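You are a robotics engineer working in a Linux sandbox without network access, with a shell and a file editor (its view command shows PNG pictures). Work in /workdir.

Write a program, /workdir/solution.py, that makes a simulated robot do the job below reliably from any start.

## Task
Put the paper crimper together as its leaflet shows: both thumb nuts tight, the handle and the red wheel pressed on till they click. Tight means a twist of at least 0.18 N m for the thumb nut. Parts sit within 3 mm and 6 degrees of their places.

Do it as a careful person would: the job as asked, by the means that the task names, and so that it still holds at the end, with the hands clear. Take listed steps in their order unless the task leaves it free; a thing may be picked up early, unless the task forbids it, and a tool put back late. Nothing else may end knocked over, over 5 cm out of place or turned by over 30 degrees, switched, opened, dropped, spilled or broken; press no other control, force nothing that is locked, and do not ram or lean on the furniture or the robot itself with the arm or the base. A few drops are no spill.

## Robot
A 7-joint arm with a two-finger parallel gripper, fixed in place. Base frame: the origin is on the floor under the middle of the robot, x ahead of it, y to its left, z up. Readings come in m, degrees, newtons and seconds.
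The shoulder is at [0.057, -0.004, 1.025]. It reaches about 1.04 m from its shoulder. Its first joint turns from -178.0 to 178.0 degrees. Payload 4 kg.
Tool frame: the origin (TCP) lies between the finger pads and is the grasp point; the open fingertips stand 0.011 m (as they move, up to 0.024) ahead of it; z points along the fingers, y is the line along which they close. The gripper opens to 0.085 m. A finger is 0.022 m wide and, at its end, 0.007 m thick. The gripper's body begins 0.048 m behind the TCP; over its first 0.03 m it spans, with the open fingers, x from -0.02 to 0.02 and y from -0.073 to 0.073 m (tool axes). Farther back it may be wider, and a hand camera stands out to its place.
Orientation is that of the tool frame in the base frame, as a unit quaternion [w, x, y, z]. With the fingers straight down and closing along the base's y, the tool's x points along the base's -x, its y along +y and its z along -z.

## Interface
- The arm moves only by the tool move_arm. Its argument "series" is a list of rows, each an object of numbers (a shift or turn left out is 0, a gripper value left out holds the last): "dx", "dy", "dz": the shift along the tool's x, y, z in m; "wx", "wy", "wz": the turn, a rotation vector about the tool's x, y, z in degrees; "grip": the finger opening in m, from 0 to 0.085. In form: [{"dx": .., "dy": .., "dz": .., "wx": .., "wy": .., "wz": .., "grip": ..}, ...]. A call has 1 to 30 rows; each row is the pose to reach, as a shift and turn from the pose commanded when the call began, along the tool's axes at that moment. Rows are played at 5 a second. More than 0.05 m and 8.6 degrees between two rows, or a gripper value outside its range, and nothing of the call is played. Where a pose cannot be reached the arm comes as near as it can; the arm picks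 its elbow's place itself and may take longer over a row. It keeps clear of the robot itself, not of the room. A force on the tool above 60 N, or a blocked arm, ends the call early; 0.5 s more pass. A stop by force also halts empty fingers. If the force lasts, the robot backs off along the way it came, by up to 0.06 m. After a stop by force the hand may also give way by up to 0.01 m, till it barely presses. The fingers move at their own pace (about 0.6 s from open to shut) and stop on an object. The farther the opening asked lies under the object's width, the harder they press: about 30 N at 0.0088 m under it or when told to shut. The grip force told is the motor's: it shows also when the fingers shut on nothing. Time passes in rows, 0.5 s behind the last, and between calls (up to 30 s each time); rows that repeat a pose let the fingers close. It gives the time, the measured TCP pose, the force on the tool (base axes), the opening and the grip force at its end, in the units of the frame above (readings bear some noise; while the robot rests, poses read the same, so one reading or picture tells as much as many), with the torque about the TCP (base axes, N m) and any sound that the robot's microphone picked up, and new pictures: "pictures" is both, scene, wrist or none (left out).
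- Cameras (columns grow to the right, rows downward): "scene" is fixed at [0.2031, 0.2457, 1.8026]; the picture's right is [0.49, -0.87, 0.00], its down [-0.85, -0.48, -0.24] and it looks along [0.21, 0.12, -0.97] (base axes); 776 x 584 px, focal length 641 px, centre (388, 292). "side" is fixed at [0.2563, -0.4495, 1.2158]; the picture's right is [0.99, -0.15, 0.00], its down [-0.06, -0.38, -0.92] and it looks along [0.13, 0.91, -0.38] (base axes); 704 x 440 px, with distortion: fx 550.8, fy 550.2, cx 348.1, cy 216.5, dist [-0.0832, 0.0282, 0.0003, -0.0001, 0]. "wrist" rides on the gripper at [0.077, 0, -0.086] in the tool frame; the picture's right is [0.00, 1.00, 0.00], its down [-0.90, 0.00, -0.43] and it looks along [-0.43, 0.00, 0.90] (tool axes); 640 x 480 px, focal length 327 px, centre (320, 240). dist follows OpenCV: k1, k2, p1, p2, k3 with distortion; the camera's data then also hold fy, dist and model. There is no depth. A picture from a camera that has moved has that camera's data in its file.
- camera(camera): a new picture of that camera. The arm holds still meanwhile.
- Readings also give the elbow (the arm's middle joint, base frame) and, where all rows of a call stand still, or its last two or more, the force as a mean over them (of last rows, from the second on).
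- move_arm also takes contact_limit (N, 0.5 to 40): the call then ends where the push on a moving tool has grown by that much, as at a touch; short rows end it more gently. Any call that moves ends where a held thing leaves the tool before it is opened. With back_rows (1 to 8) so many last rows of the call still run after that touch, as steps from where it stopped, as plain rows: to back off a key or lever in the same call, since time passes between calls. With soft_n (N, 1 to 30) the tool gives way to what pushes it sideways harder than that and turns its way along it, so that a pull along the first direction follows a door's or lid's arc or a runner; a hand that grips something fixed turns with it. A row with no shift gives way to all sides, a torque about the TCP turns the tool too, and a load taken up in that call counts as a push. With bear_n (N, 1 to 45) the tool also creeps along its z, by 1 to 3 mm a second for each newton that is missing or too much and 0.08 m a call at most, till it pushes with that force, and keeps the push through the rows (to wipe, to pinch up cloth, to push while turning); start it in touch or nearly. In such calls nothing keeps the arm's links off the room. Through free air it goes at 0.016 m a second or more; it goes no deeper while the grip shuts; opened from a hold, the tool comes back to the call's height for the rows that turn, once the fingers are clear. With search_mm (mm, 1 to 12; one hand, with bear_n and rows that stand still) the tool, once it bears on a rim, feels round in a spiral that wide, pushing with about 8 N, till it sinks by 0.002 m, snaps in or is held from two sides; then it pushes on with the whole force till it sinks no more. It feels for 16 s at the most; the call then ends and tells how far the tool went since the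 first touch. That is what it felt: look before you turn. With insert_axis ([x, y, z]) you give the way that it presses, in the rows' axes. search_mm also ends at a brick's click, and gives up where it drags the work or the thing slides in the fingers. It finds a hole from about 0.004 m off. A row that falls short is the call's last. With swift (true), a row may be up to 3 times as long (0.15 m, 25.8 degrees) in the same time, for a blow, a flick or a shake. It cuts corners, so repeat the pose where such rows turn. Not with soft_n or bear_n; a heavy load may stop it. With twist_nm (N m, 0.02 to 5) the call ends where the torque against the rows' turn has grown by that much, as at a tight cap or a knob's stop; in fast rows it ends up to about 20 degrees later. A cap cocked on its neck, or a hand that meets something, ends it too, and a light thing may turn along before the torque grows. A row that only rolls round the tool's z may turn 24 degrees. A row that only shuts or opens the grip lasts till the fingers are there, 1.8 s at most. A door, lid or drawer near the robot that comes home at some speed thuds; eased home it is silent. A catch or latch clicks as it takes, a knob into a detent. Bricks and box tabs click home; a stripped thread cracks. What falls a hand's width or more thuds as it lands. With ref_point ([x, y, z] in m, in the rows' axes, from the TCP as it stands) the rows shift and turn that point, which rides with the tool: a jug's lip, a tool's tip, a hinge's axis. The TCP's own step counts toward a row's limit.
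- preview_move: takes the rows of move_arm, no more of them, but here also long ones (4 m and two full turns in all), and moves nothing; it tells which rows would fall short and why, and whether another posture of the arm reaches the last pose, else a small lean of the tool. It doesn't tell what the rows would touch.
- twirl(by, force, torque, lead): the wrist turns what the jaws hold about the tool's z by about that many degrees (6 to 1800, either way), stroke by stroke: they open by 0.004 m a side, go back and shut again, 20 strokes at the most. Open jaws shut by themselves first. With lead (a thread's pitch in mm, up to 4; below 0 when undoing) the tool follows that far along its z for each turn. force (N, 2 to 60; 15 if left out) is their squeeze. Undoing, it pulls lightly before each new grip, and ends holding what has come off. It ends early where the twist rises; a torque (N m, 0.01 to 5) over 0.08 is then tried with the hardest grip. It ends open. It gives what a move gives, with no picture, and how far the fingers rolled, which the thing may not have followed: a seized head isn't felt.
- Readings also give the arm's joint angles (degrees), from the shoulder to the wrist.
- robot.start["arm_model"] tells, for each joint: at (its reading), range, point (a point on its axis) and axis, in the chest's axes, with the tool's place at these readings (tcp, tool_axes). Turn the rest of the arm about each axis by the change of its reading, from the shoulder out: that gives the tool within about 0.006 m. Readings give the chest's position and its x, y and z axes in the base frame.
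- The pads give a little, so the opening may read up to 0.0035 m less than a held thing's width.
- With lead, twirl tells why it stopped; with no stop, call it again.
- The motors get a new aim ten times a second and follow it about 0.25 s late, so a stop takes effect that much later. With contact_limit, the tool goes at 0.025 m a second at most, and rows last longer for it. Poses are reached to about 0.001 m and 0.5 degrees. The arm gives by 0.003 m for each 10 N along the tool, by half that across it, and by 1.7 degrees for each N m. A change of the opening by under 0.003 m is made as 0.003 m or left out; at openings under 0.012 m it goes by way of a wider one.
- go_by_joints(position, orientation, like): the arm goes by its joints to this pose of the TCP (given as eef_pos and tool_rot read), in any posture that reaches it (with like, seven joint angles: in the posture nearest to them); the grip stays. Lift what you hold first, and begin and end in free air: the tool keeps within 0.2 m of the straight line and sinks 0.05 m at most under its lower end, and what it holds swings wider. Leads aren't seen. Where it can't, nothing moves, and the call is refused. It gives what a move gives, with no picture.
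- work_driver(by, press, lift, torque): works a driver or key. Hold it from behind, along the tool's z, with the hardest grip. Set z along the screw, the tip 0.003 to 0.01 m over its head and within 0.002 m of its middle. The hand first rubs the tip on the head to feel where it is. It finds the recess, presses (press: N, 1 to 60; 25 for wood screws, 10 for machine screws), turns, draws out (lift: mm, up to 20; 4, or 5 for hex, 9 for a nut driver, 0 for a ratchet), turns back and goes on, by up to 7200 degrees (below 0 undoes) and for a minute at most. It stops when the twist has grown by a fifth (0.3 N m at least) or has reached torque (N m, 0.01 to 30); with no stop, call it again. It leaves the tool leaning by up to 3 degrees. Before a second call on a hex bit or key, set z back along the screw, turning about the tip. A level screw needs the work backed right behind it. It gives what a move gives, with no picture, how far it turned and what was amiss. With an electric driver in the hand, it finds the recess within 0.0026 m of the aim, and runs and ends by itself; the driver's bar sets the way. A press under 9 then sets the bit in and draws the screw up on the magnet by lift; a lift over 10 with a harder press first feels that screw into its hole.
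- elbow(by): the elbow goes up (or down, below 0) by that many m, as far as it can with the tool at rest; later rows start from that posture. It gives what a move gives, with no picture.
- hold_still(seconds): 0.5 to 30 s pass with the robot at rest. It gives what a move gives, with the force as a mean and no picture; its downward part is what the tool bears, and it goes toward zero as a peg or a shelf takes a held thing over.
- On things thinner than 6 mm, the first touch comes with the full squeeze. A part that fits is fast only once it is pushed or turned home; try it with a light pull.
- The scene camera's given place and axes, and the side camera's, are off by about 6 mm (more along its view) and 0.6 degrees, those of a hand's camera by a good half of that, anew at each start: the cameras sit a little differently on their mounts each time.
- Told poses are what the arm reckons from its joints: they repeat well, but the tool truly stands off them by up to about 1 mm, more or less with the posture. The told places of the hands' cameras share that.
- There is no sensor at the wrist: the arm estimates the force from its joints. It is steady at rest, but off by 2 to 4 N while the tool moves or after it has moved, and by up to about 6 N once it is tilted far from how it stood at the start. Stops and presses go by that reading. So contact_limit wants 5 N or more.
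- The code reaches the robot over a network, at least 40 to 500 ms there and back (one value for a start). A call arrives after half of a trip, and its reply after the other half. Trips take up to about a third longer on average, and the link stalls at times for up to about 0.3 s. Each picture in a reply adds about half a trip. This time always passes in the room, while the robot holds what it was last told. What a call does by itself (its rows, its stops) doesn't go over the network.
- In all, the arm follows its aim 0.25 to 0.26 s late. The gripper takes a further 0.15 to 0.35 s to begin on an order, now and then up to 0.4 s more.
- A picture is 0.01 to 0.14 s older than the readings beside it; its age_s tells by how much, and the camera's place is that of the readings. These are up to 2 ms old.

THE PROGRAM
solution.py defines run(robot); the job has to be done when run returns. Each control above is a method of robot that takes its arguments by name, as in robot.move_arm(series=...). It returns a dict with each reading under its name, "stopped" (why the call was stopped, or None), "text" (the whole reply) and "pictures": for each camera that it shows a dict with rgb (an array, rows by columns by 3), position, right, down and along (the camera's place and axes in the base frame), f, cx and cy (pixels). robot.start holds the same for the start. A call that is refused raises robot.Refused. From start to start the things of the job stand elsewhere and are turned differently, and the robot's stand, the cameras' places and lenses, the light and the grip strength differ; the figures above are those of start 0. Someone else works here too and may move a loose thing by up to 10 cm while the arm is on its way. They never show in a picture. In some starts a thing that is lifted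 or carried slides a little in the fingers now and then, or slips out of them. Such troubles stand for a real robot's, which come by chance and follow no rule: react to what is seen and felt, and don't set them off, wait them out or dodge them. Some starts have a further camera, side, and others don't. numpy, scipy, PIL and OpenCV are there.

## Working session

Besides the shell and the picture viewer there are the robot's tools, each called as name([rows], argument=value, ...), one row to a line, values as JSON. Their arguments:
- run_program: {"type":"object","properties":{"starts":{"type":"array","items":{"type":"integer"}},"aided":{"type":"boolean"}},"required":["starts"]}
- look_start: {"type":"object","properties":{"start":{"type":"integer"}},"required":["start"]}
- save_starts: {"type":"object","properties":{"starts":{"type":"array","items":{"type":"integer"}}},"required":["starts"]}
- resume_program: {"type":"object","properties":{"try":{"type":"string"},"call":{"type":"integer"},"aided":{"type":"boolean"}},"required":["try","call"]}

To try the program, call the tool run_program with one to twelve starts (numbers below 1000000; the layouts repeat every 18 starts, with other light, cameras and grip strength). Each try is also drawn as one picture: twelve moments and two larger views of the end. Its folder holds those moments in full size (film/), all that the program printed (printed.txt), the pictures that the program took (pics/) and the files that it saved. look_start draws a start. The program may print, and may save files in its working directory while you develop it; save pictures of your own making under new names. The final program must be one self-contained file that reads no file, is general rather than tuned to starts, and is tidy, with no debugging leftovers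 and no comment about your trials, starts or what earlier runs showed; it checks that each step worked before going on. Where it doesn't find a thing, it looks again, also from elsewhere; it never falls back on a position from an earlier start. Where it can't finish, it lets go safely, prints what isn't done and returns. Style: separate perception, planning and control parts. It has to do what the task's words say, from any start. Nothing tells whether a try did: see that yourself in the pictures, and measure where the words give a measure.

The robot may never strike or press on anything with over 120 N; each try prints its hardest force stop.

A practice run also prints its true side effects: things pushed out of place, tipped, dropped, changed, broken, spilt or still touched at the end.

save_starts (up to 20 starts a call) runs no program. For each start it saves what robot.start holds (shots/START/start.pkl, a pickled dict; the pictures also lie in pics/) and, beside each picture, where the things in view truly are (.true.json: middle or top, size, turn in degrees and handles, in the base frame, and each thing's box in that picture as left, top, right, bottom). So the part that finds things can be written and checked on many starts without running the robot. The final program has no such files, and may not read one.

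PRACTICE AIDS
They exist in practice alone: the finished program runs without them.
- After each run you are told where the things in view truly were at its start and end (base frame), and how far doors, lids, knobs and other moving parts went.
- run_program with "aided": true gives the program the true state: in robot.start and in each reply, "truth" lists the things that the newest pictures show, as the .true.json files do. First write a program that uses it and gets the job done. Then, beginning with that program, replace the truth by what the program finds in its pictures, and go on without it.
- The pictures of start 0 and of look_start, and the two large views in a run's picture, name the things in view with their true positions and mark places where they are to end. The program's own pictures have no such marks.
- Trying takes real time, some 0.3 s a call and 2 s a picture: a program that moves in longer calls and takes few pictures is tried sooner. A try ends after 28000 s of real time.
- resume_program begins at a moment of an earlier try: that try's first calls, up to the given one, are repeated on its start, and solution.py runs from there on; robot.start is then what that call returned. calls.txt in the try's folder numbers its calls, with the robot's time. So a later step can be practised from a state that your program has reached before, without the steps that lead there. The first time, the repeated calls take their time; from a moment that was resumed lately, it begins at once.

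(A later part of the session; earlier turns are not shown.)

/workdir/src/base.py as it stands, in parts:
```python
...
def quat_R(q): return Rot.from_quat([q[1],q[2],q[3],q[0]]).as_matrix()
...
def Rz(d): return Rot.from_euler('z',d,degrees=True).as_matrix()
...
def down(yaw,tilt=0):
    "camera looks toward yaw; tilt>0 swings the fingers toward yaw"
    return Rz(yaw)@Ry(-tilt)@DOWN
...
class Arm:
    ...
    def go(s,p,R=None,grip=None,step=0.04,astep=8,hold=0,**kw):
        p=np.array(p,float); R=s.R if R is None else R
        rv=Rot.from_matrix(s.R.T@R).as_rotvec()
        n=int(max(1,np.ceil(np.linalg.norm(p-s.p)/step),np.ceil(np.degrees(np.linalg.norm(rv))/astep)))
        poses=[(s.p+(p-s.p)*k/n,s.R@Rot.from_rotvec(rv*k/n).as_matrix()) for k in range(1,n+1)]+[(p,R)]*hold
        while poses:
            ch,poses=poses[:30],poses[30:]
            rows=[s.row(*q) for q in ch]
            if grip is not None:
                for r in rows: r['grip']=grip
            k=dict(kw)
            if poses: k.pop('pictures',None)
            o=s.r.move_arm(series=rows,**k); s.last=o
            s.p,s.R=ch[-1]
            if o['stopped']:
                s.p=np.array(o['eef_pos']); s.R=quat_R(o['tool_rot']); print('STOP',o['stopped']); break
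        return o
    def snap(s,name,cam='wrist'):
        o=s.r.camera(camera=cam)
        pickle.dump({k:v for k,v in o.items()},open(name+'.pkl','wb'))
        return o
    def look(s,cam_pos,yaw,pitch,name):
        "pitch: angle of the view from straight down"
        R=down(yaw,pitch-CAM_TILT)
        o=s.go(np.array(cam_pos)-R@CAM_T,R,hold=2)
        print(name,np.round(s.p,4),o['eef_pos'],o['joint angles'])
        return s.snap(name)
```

View /workdir/runs/003_start9/film.png

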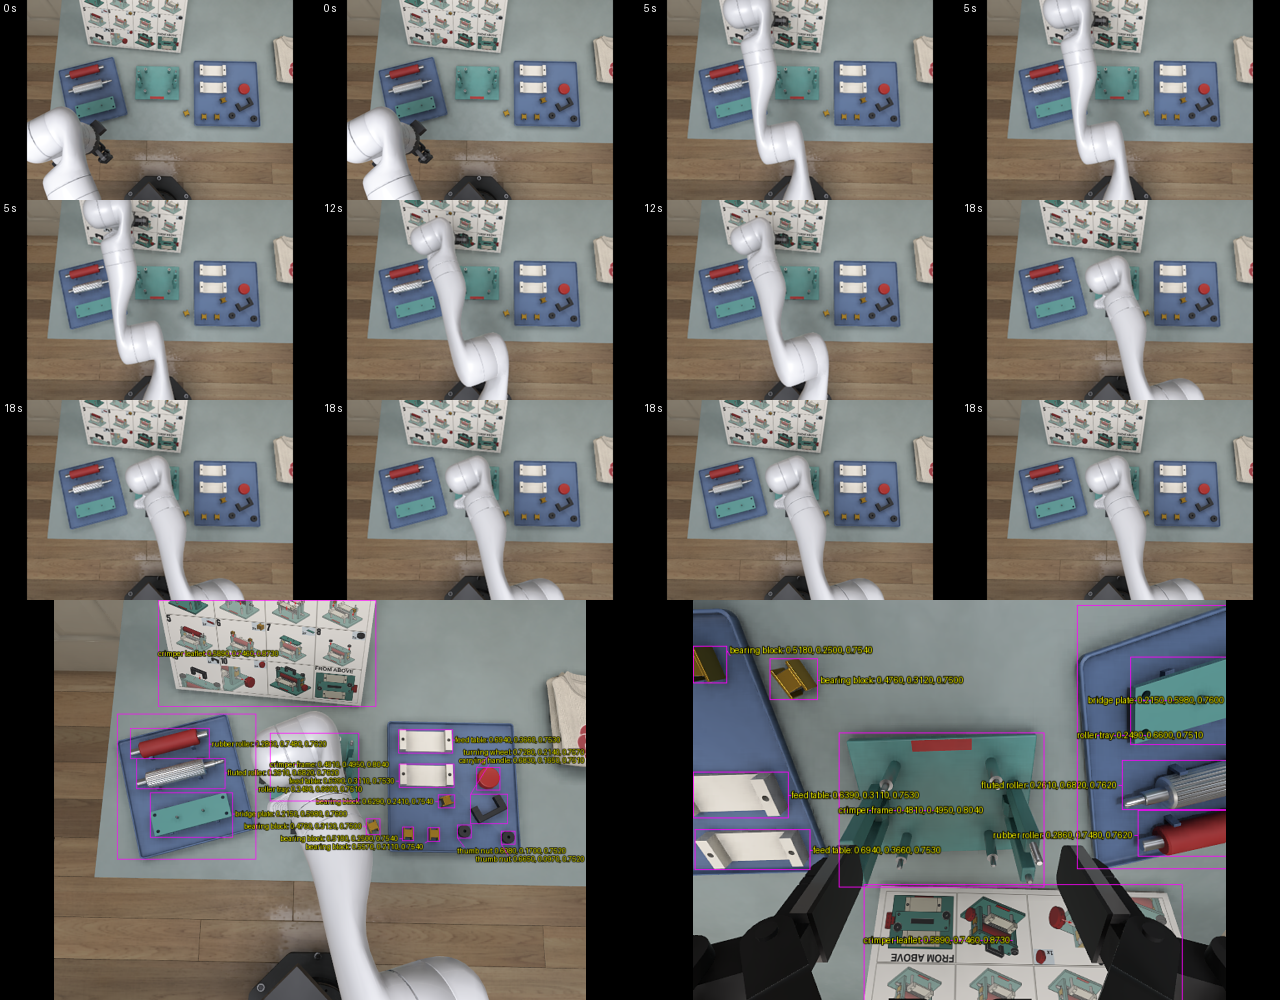

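```bash
cd /workdir; cat > v/up.py <<'E'
import sys,cv2,numpy as np
# up.py out scale rot files...
out,sc,rot=sys.argv[1],float(sys.argv[2]),int(sys.argv[3]); fs=sys.argv[4:]
ims=[]
for f in fs:
    im=cv2.imread(f)
    if rot: im=im[::-1,::-1]
    im=cv2.resize(im,None,fx=sc,fy=sc,interpolation=cv2.INTER_CUBIC if sc>1 else cv2.INTER_AREA)
    cv2.putText(im,f.split('/')[-1],(5,18),0,0.55,(0,255,255),1)
    ims.append(im)
h=max(i.shape[0] for i in ims); w=max(i.shape[1] for i in ims)
ims=[cv2.copyMakeBorder(i,0,h-i.shape[0],0,w-i.shape[1],0) for i in ims]
c=max(1,min(len(ims),1960//w))
while len(ims)%c: ims.append(np.zeros_like(ims[0]))
cv2.imwrite(out,np.vstack([np.hstack(ims[i:i+c]) for i in range(0,len(ims),c)]))
E
cd runs/003_start9/pics; python3 ../../../v/up.py ../../../v/a.png 1.5 1 004_wrist.png 006_wrist.png 008_wrist.png 011_wrist.png
```

```text
(no output)
```

View /workdir/v/a.png

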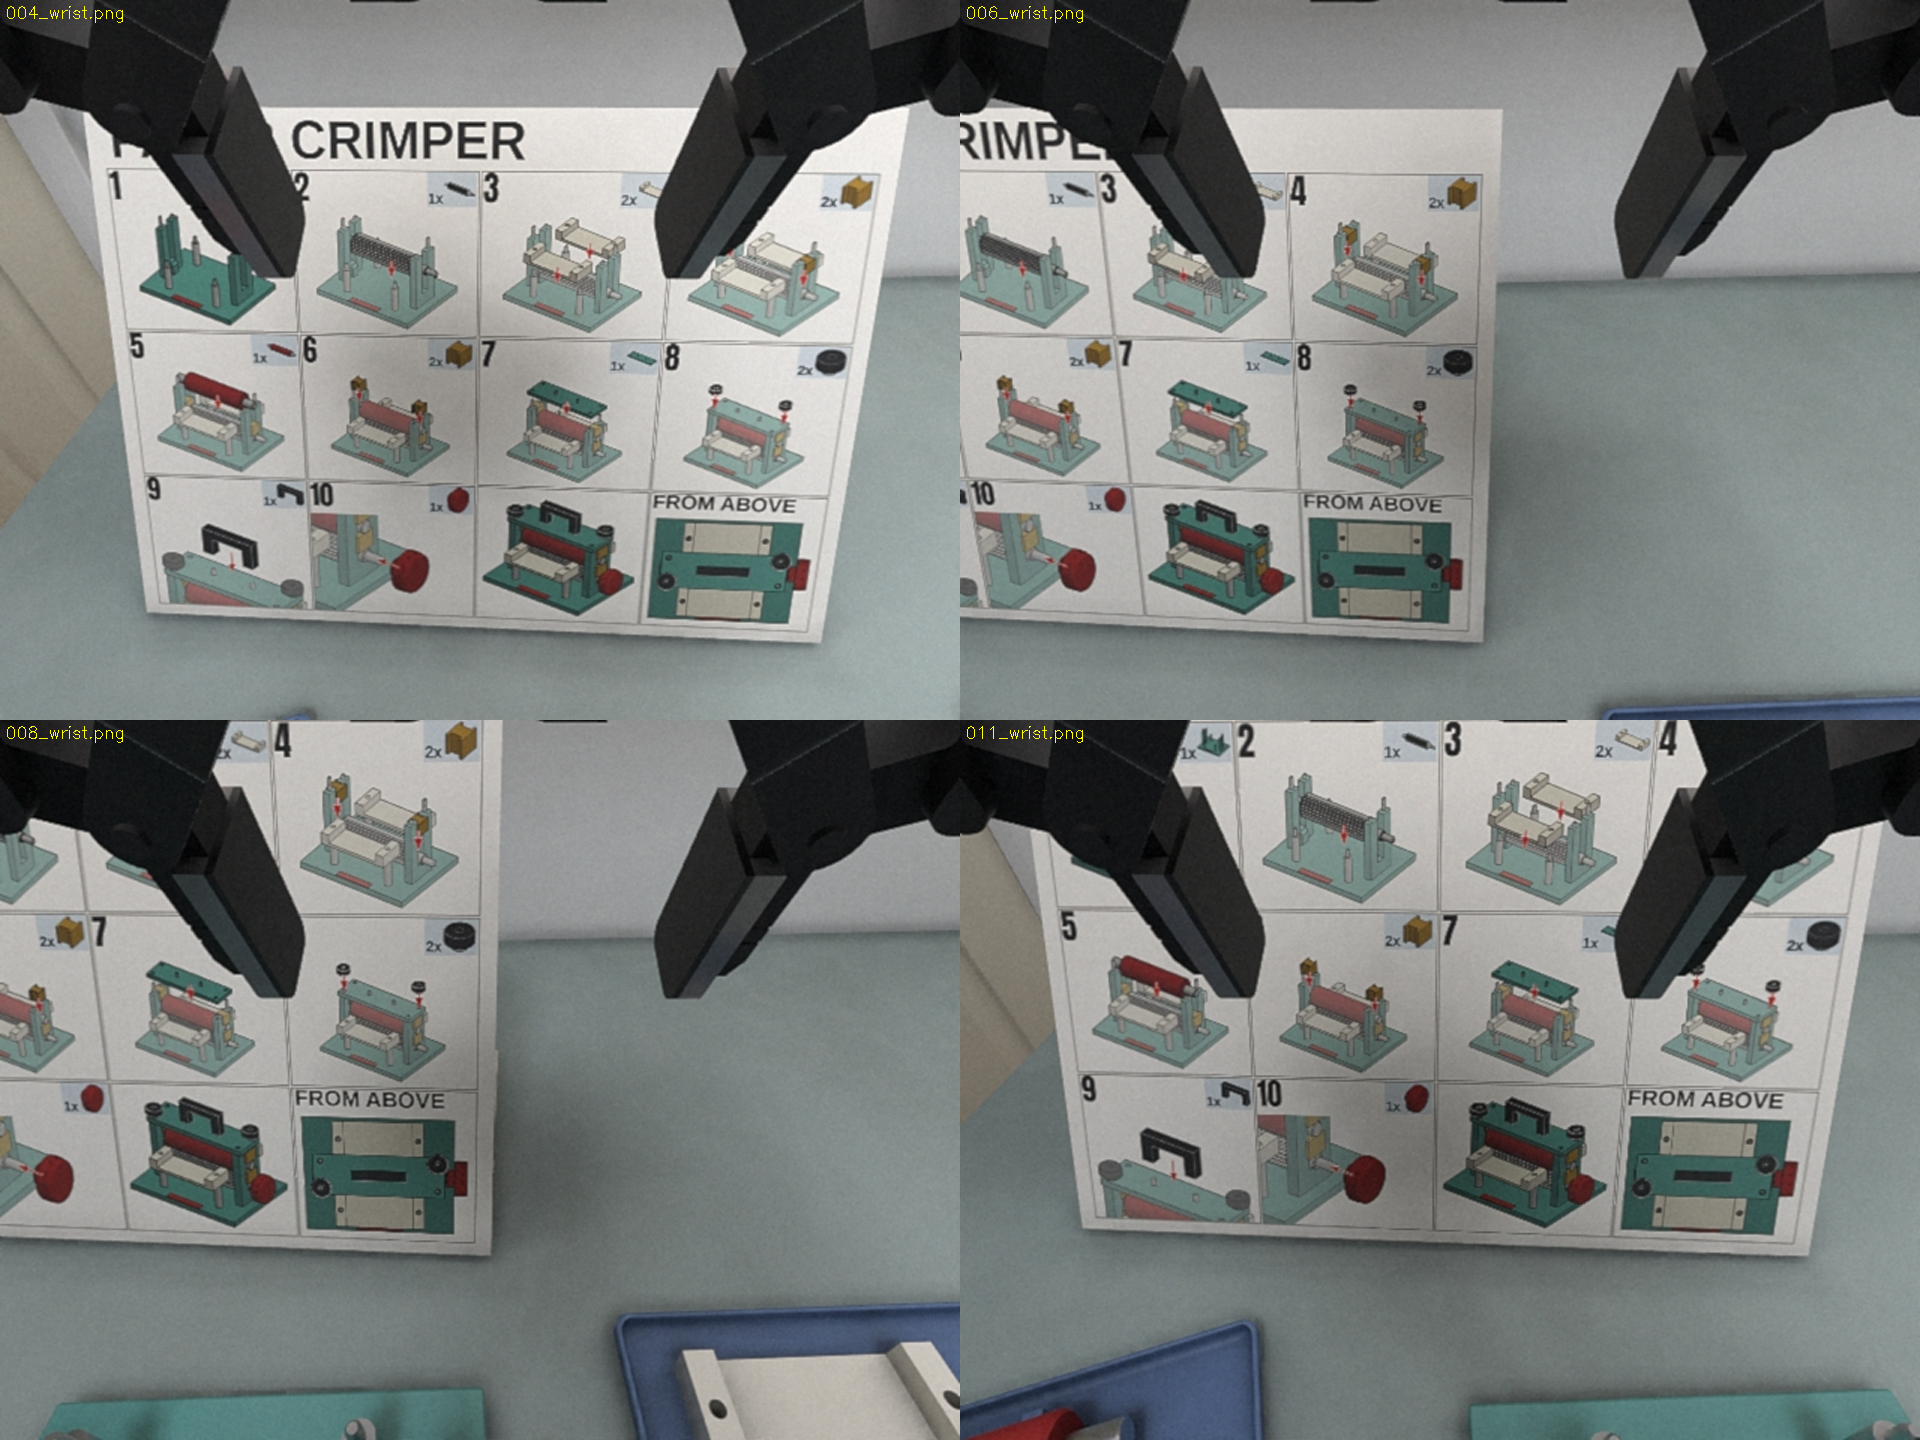

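```bash
cd /workdir/runs/003_start9/pics; python3 ../../../v/up.py ../../../v/a.png 1.5 1 013_wrist.png 016_wrist.png; cd /workdir; cat > /tmp/a.py <<'E'
import pickle, numpy as np
from scipy.spatial.transform import Rotation as Rot
np.set_printoptions(precision=4,suppress=True)
for i in (0,3,9):
    m=pickle.load(open(f'shots/{i}/start.pkl','rb'))['arm_model']
    P=np.array(m['point']);A=np.array(m['axis']);at=np.array(m['at']);tcp=np.array(m['tcp']);T=np.array(m['tool_axes'])
    # go to zero configuration
    P=P.copy();A=A.copy()
    for j in range(7):
        R=Rot.from_rotvec(-A[j]*np.radians(at[j])).as_matrix()
        for k in range(j+1,7):
            P[k]=P[j]+R@(P[k]-P[j]);A[k]=R@A[k]
        tcp=P[j]+R@(tcp-P[j]);T=(R@T.T).T
    print(np.hstack([P,A]),tcp,T)
E
python3 /tmp/a.py
```

```text
[[ 0.06    0.     -0.1284  0.      0.      1.    ]
 [ 0.06   -0.0053  0.     -0.      1.      0.    ]
 [ 0.06   -0.0118  0.2104  0.     -0.     -1.    ]
 [ 0.06   -0.0054  0.4208 -0.      1.      0.    ]
 [ 0.06    0.0009  0.6292  0.     -0.     -1.    ]
 [ 0.06    0.0011  0.7352  0.0001  1.     -0.    ]
 [ 0.06    0.0013  0.9026  0.0001 -0.0001 -1.    ]] [0.06   0.0013 1.0447] [[-1.      0.0001 -0.0001]
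 [-0.0001 -1.      0.0001]
 [-0.0001  0.0001  1.    ]]
[[ 0.06    0.     -0.1284  0.      0.      1.    ]
 [ 0.06   -0.0054  0.     -0.0001  1.      0.    ]
 [ 0.0601 -0.0118  0.2104 -0.0001 -0.     -1.    ]
 [ 0.06   -0.0054  0.4208 -0.0001  1.      0.    ]
 [ 0.0601  0.001   0.6293  0.      0.0001 -1.    ]
 [ 0.0601  0.0012  0.7352 -0.0002  1.      0.0001]
 [ 0.0601  0.0013  0.9026 -0.0001  0.0002 -1.    ]] [0.0602 0.0014 1.0447] [[-1.     -0.0003  0.0001]
 [ 0.0003 -1.     -0.0002]
 [ 0.0001 -0.0002  1.    ]]
[[ 0.06    0.     -0.1284  0.      0.      1.    ]
 [ 0.06   -0.0054 -0.      0.0001  1.0001  0.    ]
 [ 0.06   -0.0117  0.2104 -0.      0.     -1.    ]
 [ 0.06   -0.0054  0.4208  0.      1.     -0.    ]
 [ 0.06    0.001   0.6293  0.     -0.     -1.    ]
 [ 0.0601  0.0012  0.7352  0.0001  1.     -0.0001]
 [ 0.06    0.0014  0.9026 -0.0002 -0.0001 -1.    ]] [0.06   0.0014 1.0447] [[-1.      0.0001  0.0002]
 [-0.0001 -1.      0.0001]
 [ 0.0002  0.0001  1.    ]]
```

View /workdir/v/a.png

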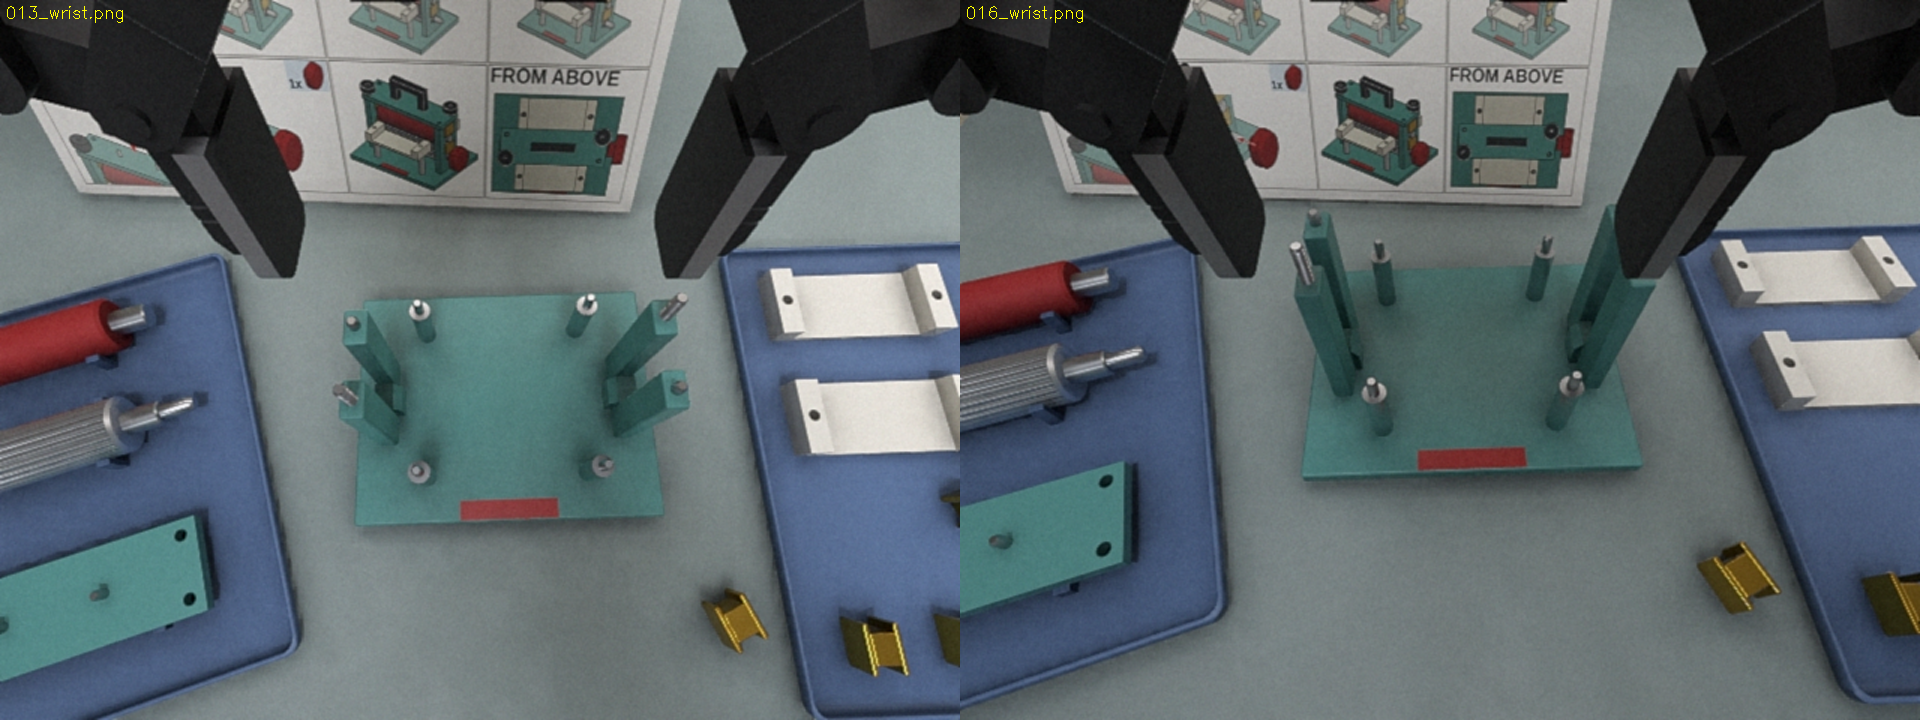

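```bash
cd /workdir; python3 - <<'E'
import re
s=open('src/base.py').read()
s=s.replace("""            if o['stopped']:
""","""            if not o['stopped'] and np.linalg.norm(np.array(o['eef_pos'])-s.p)>0.004 and np.linalg.norm(o['contact_force'])<7:
                print('SHORT',np.round(s.p,4),o['text']); s.p=np.array(o['eef_pos']); s.R=quat_R(o['tool_rot'])
            if o['stopped']:
""")
s=s.replace("""        print(name,np.round(s.p,4),o['eef_pos'],o['joint angles'])
        return s.snap(name)""","""        print(name,np.round(s.p,4),o['eef_pos'],o['joint angles'],o['contact_force'])
        return s.snap(name)
    def aim(s,target,yaw,pitch,dist,name):
        d=Rz(yaw)@np.array([np.sin(np.radians(pitch)),0,-np.cos(np.radians(pitch))])
        return s.look(np.array(target)-d*dist,yaw,pitch,name)""")
open('src/base.py','w').write(s)
E
cat > src/e1.py <<'E'
def run(robot):
    a=Arm(robot)
    F=np.array([0.49,0.11,0.74]); RF=Rz(-90)
    W=lambda x,y,z: F+RF@np.array([x,y,z])
    k=[0]
    def v(t,yaw,pitch,dist):
        a.aim(t,yaw,pitch,dist,'v%02d'%k[0]); k[0]+=1
    def up(z=1.0): a.go([a.p[0],a.p[1],max(z,a.p[2])])
    # frame
    v(W(0,0,0.05),0,10,0.26)
    v(W(0,0,0.05),0,35,0.24)
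    v(W(0,0,0.07),0,60,0.22)
    v(W(0,-0.02,0.06),0,75,0.2)
    up(0.95)
    v(W(0.07,0,0.08),0,10,0.2)
    v(W(0.07,0,0.08),45,40,0.18)
    v(W(0.07,0,0.08),90,30,0.18)
    v(W(0.08,0,0.06),90,60,0.18)
    v(W(0.08,0,0.06),80,75,0.17)
    up(0.97)
    v(W(0.07,0,0.06),0,25,0.22)
    v(W(0.07,0,0.06),-70,45,0.2)
    v(W(-0.07,0,0.08),0,10,0.2)
    v(W(-0.07,0,0.08),-45,40,0.18)
    v(W(-0.07,0,0.08),-80,30,0.18)
    v(W(-0.08,0,0.06),-80,60,0.18)
    up(0.97)
    # rollers, bridge
    v([0.50,0.355,0.76],0,10,0.22)
    v([0.50,0.355,0.76],0,45,0.2)
    v([0.399,0.376,0.76],0,10,0.18)
    v([0.399,0.376,0.76],10,65,0.17)
    v([0.49,0.28,0.76],10,25,0.15)
    v([0.49,0.28,0.765],70,55,0.14)
    up(0.95)
    v([0.48,0.42,0.76],10,25,0.16)
    up(0.97)
    # fittings
    v([0.49,0.0,0.76],0,25,0.34)
    v([0.45,-0.19,0.75],0,10,0.28)
    v([0.47,-0.135,0.75],0,10,0.16)
    v([0.47,-0.135,0.75],0,55,0.15)
    v([0.47,-0.135,0.75],50,45,0.15)
    v([0.475,-0.266,0.757],0,15,0.17)
    v([0.421,-0.255,0.757],0,55,0.15)
    v([0.421,-0.255,0.757],40,55,0.15)
    v([0.35,-0.217,0.752],0,20,0.15)
    v([0.35,-0.217,0.752],0,65,0.12)
    v([0.34,-0.011,0.75],0,25,0.14)
    v([0.34,-0.011,0.75],20,70,0.11)
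    v([0.34,-0.011,0.75],-60,70,0.11)
    up(0.9)
    a.go([0.35,0,0.9],down(0),grip=0.0,hold=4); a.snap('shut')
    a.go([0.35,0,0.9],down(0),grip=0.04,hold=4); a.snap('half')
E
cat src/base.py src/e1.py > solution.py
```

```text
(no output)
```

run_program(starts=[5], aided=true)

```text
start 5: the program ran to its end; ended at 124 s after 80 calls; force stops 0; side effects: none; picture: runs/004_start5/film.png
truly, at the start (base frame, m): fluted roller middle [0.482, 0.353, 0.762], turned -165.0 degrees; rubber roller middle [0.553, 0.358, 0.762], turned -159.0 degrees; bridge plate middle [0.399, 0.376, 0.76], turned -77.0 degrees; feed table middle [0.548, -0.133, 0.753], turned -88.0 degrees; bearing block middle [0.34, -0.011, 0.75], turned -69.0 degrees; bearing block middle [0.412, -0.129, 0.754], turned -115.0 degrees; feed table middle [0.47, -0.135, 0.753], turned -88.0 degrees; bearing block middle [0.414, -0.188, 0.754], turned -77.0 degrees; bearing block middle [0.327, -0.173, 0.754], turned 89.0 degrees; thumb nut middle [0.35, -0.217, 0.752], turned -88.0 degrees; thumb nut middle [0.34, -0.272, 0.752], turned -170.0 degrees; carrying handle middle [0.421, -0.255, 0.762], turned -88.0 degrees; turning wheel middle [0.475, -0.266, 0.757], turned -54.0 degrees; fittings tray middle [0.449, -0.194, 0.746], turned -88.0 degrees; crimper frame middle [0.49, 0.11, 0.804], turned -90.0 degrees
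truly, at the end (base frame, m): fluted roller middle [0.482, 0.353, 0.762], turned -165.0 degrees; rubber roller middle [0.553, 0.358, 0.762], turned -159.0 degrees; bridge plate middle [0.399, 0.376, 0.76], turned -77.0 degrees; feed table middle [0.548, -0.133, 0.753], turned -88.0 degrees; bearing block middle [0.34, -0.011, 0.75], turned -69.0 degrees; bearing block middle [0.412, -0.129, 0.754], turned -115.0 degrees; feed table middle [0.47, -0.135, 0.753], turned -88.0 degrees; bearing block middle [0.414, -0.188, 0.754], turned -77.0 degrees; bearing block middle [0.327, -0.173, 0.754], turned 89.0 degrees; thumb nut middle [0.35, -0.217, 0.752], turned -88.0 degrees; thumb nut middle [0.34, -0.272, 0.752], turned -170.0 degrees; carrying handle middle [0.421, -0.255, 0.762], turned -88.0 degrees; turning wheel middle [0.475, -0.266, 0.757], turned -54.0 degrees; crimper frame middle [0.49, 0.11, 0.804], turned -90.0 degrees; fittings tray middle [0.449, -0.194, 0.746], turned -88.0 degrees; crimper leaflet middle [0.737, 0.107, 0.873], turned -92.0 degrees
.2, -14.3, 108.7, -32.6, 38.9, -57.1] [0.2, 1.7, -0.6]
v30 [ 0.3671 -0.217   0.8   ] [0.3673, -0.217, 0.8012] [-14.2, 35.4, 26.4, 114.7, -18.3, 39.0, -128.3] [0.8, 0.6, 0.6]
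v31 [ 0.3554 -0.217   0.7853] [0.3555, -0.2178, 0.7865] [-104.3, 62.1, -58.0, 144.4, -26.0, -26.1, -81.1] [0.9, -0.3, 0.5]
SHORT [ 0.3571 -0.011   0.7902] clock: 111.7
eef_pos: [0.3561, -0.211, 0.7863]
tool_rot: [0.324, -0.002, 0.946, -0.002]
contact_force: [-0.1, -0.3, 1.0]
ft_torque: [0.0, -0.1, 0.05]
opening: 0.0853
grasp_force: 0.0
joint angles: [-104.5, 65.1, -63.4, 145.0, -38.0, -31.0, -71.3]
elbow: [-0.044, -0.365, 1.2069]
out of reach, approached as far as the arm can: row 1 (row 1: joint 4 at its end (1 is at the shoulder); short by 0.028 m and 5.0 degrees)
joints allow a turn about the tool's z of: [140.0, -320.0]
chest position: [-0.0001, 0.0, 1.0248]
chest axes: [[1.0, 0.0, 0.0], [0.0, 1.0, 0.0], [0.0, 0.0, 1.0]]
v32 [ 0.3561 -0.211   0.7863] [0.3561, -0.211, 0.7863] [-104.5, 65.1, -63.4, 145.0, -38.0, -31.0, -71.3] [-0.1, -0.3, 1.0]
SHORT [ 0.3511 -0.007   0.7803] clock: 113.1
eef_pos: [0.3557, -0.2098, 0.7868]
tool_rot: [0.325, -0.002, 0.946, -0.002]
contact_force: [0.5, -1.0, 1.8]
ft_torque: [0.1, 0.1, 0.05]
opening: 0.0853
grasp_force: 0.0
joint angles: [-104.8, 65.9, -64.3, 145.2, -39.3, -31.9, -70.0]
elbow: [-0.046, -0.367, 1.202]
out of reach, approached as far as the arm can: row 1 (row 1: joint 4 at its end (1 is at the shoulder); short by 0.033 m and 3.0 degrees)
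joints allow a turn about the tool's z of: [140.0, -320.0]
chest position: [-0.0001, 0.0, 1.0248]
chest axes: [[1.0, 0.0, 0.0], [0.0, 1.0, 0.0], [0.0, 0.0, 1.0]]
v33 [ 0.3557 -0.2098  0.7868] [0.3557, -0.2098, 0.7868] [-104.8, 65.9, -64.3, 145.2, -39.3, -31.9, -70.0] [0.5, -1.0, 1.8]
SHORT [ 0.3459 -0.0212  0.7803] clock: 114.5
eef_pos: [0.3557, -0.2099, 0.7867]
tool_rot: [0.325, -0.002, 0.946, -0.002]
contact_force: [0.5, -0.9, 1.8]
ft_torque: [0.09, 0.08, 0.04]
opening: 0.0853
grasp_force: 0.0
joint angles: [-104.8, 65.9, -64.3, 145.2, -39.3, -31.9, -70.0]
elbow: [-0.046, -0.367, 1.202]
out of reach, approached as far as the arm can: row 1 (row 1: joint 4 at its end (1 is at the shoulder); short by 0.024 m and 8.0 degrees)
joints allow a turn about the tool's z of: [140.0, -320.0]
chest position: [-0.0001, 0.0, 1.0248]
chest axes: [[1.0, 0.0, 0.0], [0.0, 1.0, 0.0], [0.0, 0.0, 1.0]]
v34 [ 0.3557 -0.2099  0.7867] [0.3557, -0.2099, 0.7867] [-104.8, 65.9, -64.3, 145.2, -39.3, -31.9, -70.0] [0.5, -0.9, 1.8]
```

```bash
cd /workdir/runs/004_start5; grep -E '^v|SHORT|out of' printed.txt | cut -c1-170; cat > ../../v/pk.py <<'E'
import sys,cv2,numpy as np,pickle
# pk.py out scale files...
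out,sc=sys.argv[1],float(sys.argv[2]); fs=sys.argv[3:]
ims=[]
for f in fs:
    im=pickle.load(open(f,'rb'))['pictures']['wrist']['rgb'][::-1,::-1,::-1]
    im=cv2.resize(im,None,fx=sc,fy=sc,interpolation=cv2.INTER_CUBIC if sc>1 else cv2.INTER_AREA)
    cv2.putText(im,f.split('/')[-1],(5,18),0,0.55,(0,255,255),1)
    ims.append(im)
w=ims[0].shape[1]
c=max(1,min(len(ims),1960//w))
while len(ims)%c: ims.append(np.zeros_like(ims[0]))
cv2.imwrite(out,np.vstack([np.hstack(ims[i:i+c]) for i in range(0,len(ims),c)]))
E
python3 ../../v/pk.py ../../v/a.png 1 v0[0-8].pkl;python3 ../../v/pk.py ../../v/b.png 1 v09.pkl v1[0-7].pkl
```

```text
v00 [0.4961 0.11   0.9426] [0.4967, 0.1101, 0.942] [31.2, 38.0, 34.2, 79.4, -20.3, 84.7, -175.3] [0.0, 0.7, 0.6]
v01 [0.4425 0.11   0.9145] [0.4419, 0.11, 0.9144] [61.3, 21.9, 56.7, 117.4, -25.1, 43.1, -170.9] [1.7, 2.3, -1.3]
v02 [0.4116 0.11   0.8927] [0.4119, 0.1098, 0.8925] [19.3, 12.5, -14.4, 145.2, -70.4, -22.3, -138.0] [0.6, 3.3, 0.4]
SHORT [0.3922 0.11   0.8545] clock: 11.0
out of reach, approached as far as the arm can: row 1 (row 1: joint 4 at its end (1 is at the shoulder); short by 0.022 m and 8.0 degrees)
v03 [0.4119 0.11   0.8927] [0.4119, 0.11, 0.8927] [19.4, 12.4, -14.3, 145.2, -70.4, -22.3, -138.0] [0.7, 3.1, 0.4]
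v04 [0.5065 0.04   0.9135] [0.507, 0.04, 0.9136] [-13.4, 41.4, -31.9, 80.0, -163.1, -79.6, -19.7] [0.5, 2.3, 1.2]
v05 [0.4761 0.0261 0.8939] [0.4763, 0.0257, 0.8938] [-42.3, 30.1, -52.7, 114.6, -155.9, -37.0, 22.9] [0.4, 0.8, 0.5]
v06 [0.49   0.0335 0.8962] [0.4895, 0.0334, 0.8964] [-35.7, 40.3, -59.5, 101.2, -144.8, -59.7, 54.3] [0.1, 0.5, 2.1]
v07 [ 0.49   -0.0137  0.8627] [0.4899, -0.0144, 0.8636] [-61.3, 62.2, -70.7, 98.7, -153.2, -57.3, 79.6] [1.6, 0.9, 0.9]
v08 [ 0.4815 -0.0181  0.8467] [0.4817, -0.0184, 0.847] [-72.0, 74.3, -74.0, 103.4, -154.2, -50.0, 80.2] [0.6, -0.2, 1.5]
v09 [0.4733 0.04   0.9127] [0.4735, 0.0398, 0.9127] [-26.8, 31.5, -47.6, 102.5, -153.2, -58.5, -31.3] [1.9, 0.7, 1.1]
v10 [0.4763 0.0777 0.8861] [0.4762, 0.0772, 0.8863] [11.3, 29.2, -18.7, 106.2, -144.5, -54.8, -121.1] [0.6, 0.4, -0.2]
v11 [0.5065 0.18   0.9135] [0.5067, 0.1795, 0.9125] [-3.2, 48.9, -45.4, 72.8, -155.9, -84.0, -40.2] [-0.3, 0.3, 1.0]
v12 [0.4761 0.1939 0.8939] [0.4759, 0.1935, 0.894] [16.5, 31.0, -26.2, 101.1, -145.4, -54.6, -105.5] [1.9, 1.8, -0.2]
v13 [0.4889 0.1864 0.8962] [0.4889, 0.1868, 0.8959] [12.0, 33.2, -22.3, 93.4, -160.7, -58.6, -121.7] [0.7, 1.2, -0.1]
v14 [0.4824 0.2331 0.8627] [0.4821, 0.2326, 0.862] [40.1, 48.7, -10.6, 78.7, -145.4, -79.7, -143.2] [0.2, 2.4, -0.1]
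v15 [0.513  0.355  0.8732] [0.5127, 0.3544, 0.8719] [19.0, 60.8, -41.6, 52.0, -155.6, -87.8, -49.9] [0.8, 0.3, 0.8]
v16 [0.4599 0.355  0.8461] [0.4591, 0.3545, 0.8457] [32.6, 39.2, -26.6, 99.9, -130.2, -43.1, -89.3] [0.4, 1.6, -0.5]
v17 [0.419  0.376  0.8338] [0.4184, 0.3759, 0.8333] [20.1, 56.7, -43.0, 72.7, -156.1, -72.6, -60.2] [-0.5, 0.5, 0.8]
v18 [0.3597 0.3691 0.8145] [0.3588, 0.3689, 0.8141] [74.0, 38.3, 2.3, 124.8, -84.9, -33.0, -152.5] [0.3, 0.4, -0.8]
v19 [0.5027 0.2822 0.8093] [0.5025, 0.2818, 0.8084] [7.5, 53.7, -46.0, 86.2, -138.0, -59.2, -54.3] [0.4, -0.2, 1.2]
v20 [0.4882 0.275  0.8084] [0.4878, 0.2743, 0.808] [-17.3, 54.5, -57.6, 114.4, -108.2, -21.2, -13.8] [0.5, 1.2, -0.1]
v21 [0.4885 0.4215 0.8183] [0.487, 0.4209, 0.8171] [25.2, 59.6, -44.0, 67.3, -140.2, -68.2, -58.8] [1.5, 0.2, -0.4]
v22 [0.4226 0.     0.9815] [0.4228, 0.0002, 0.9816] [-44.8, 22.3, -60.5, 104.0, -159.0, -67.0, -22.6] [0.8, 3.0, 1.0]
v23 [ 0.4526 -0.19    0.9223] [0.453, -0.1899, 0.9229] [-48.5, 43.6, -49.0, 83.4, -147.1, -84.2, -4.9] [0.2, 1.9, 0.0]
v24 [ 0.4934 -0.135   0.8041] [0.4932, -0.1349, 0.8042] [-38.0, 54.9, -43.6, 85.7, -142.2, -72.0, -15.3] [0.4, -0.1, 2.5]
v25 [ 0.4565 -0.135   0.7991] [0.4563, -0.1357, 0.8] [-67.6, 48.3, -55.6, 136.6, -52.9, -28.6, -92.0] [-1.1, 1.5, 1.0]
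v26 [ 0.4669 -0.1387  0.8007] [0.4667, -0.139, 0.8011] [-35.1, 36.1, -3.4, 113.9, -33.7, 32.1, -68.4] [-0.2, 0.6, 0.5]
v27 [ 0.491  -0.266   0.8226] [0.4912, -0.2659, 0.8238] [-10.9, 48.9, 32.4, 81.7, -19.6, 64.5, -134.5] [-0.6, 2.4, -0.4]
v28 [ 0.4075 -0.255   0.8061] [0.4081, -0.2557, 0.8068] [-82.1, 41.3, -41.1, 128.8, -66.4, -2.9, -59.8] [1.3, 2.1, -0.3]
v29 [ 0.4107 -0.2637  0.8061] [0.4107, -0.2644, 0.8071] [-66.9, 41.2, -14.3, 108.7, -32.6, 38.9, -57.1] [0.2, 1.7, -0.6]
v30 [ 0.3671 -0.217   0.8   ] [0.3673, -0.217, 0.8012] [-14.2, 35.4, 26.4, 114.7, -18.3, 39.0, -128.3] [0.8, 0.6, 0.6]
v31 [ 0.3554 -0.217   0.7853] [0.3555, -0.2178, 0.7865] [-104.3, 62.1, -58.0, 144.4, -26.0, -26.1, -81.1] [0.9, -0.3, 0.5]
SHORT [ 0.3571 -0.011   0.7902] clock: 111.7
out of reach, approached as far as the arm can: row 1 (row 1: joint 4 at its end (1 is at the shoulder); short by 0.028 m and 5.0 degrees)
v32 [ 0.3561 -0.211   0.7863] [0.3561, -0.211, 0.7863] [-104.5, 65.1, -63.4, 145.0, -38.0, -31.0, -71.3] [-0.1, -0.3, 1.0]
SHORT [ 0.3511 -0.007   0.7803] clock: 113.1
out of reach, approached as far as the arm can: row 1 (row 1: joint 4 at its end (1 is at the shoulder); short by 0.033 m and 3.0 degrees)
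v33 [ 0.3557 -0.2098  0.7868] [0.3557, -0.2098, 0.7868] [-104.8, 65.9, -64.3, 145.2, -39.3, -31.9, -70.0] [0.5, -1.0, 1.8]
SHORT [ 0.3459 -0.0212  0.7803] clock: 114.5
out of reach, approached as far as the arm can: row 1 (row 1: joint 4 at its end (1 is at the shoulder); short by 0.024 m and 8.0 degrees)
v34 [ 0.3557 -0.2099  0.7867] [0.3557, -0.2099, 0.7867] [-104.8, 65.9, -64.3, 145.2, -39.3, -31.9, -70.0] [0.5, -0.9, 1.8]
```

View /workdir/v/a.png

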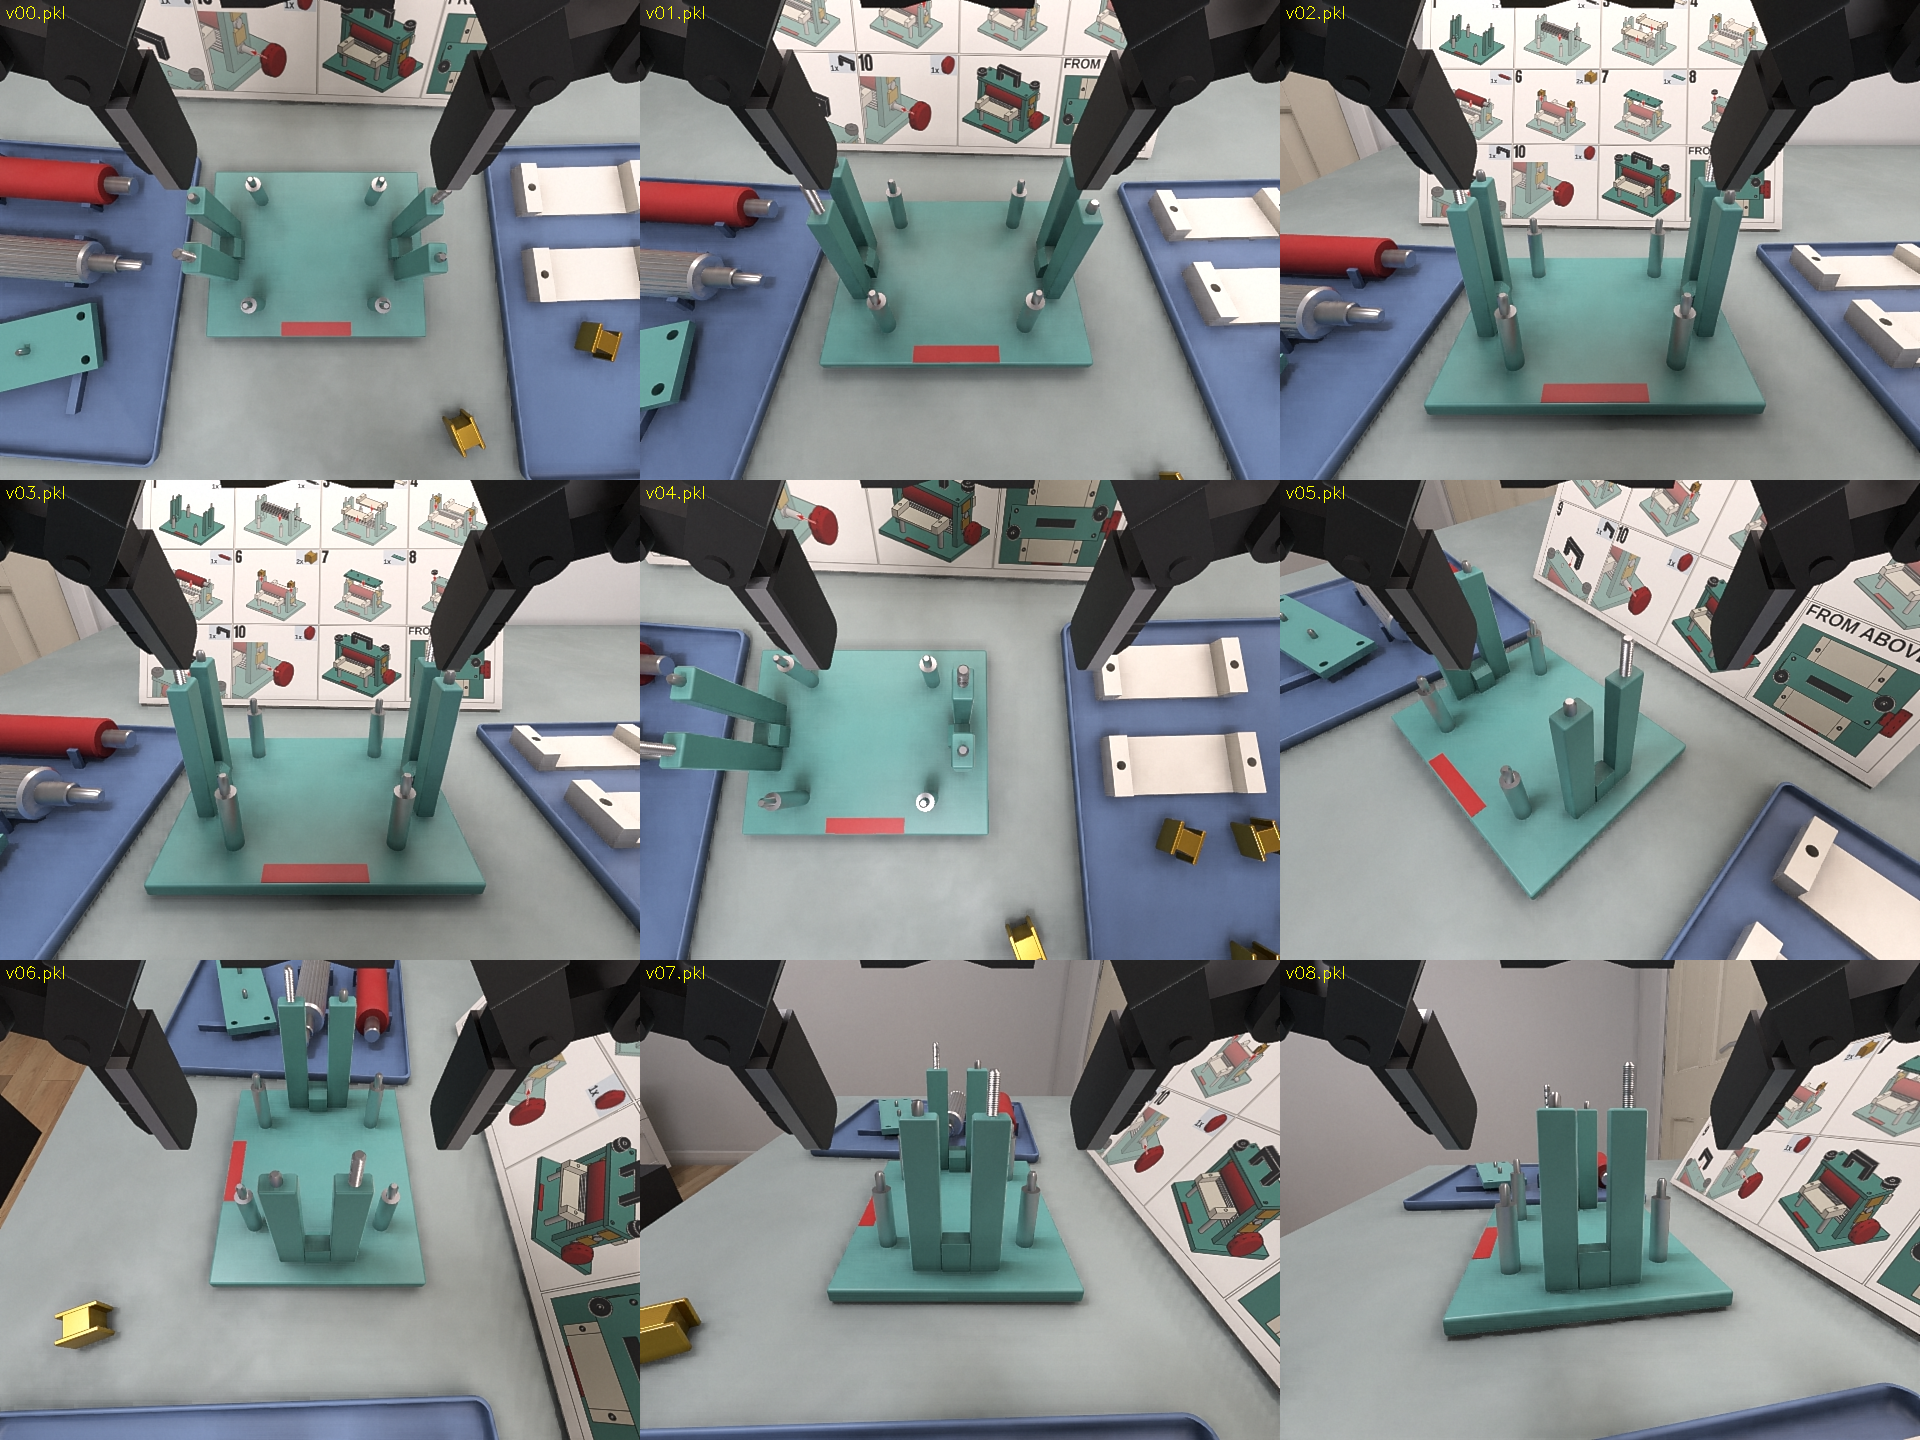

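```bash
cd /workdir/runs/004_start5; python3 ../../v/pk.py ../../v/a.png 1 v1[3-9].pkl v2[01].pkl;python3 ../../v/pk.py ../../v/b.png 1 v2[3-9].pkl v3[01].pkl;  python3 ../../v/pk.py ../../v/c.png 1 v22.pkl shut.pkl half.pkl
```

```text
(no output)
```

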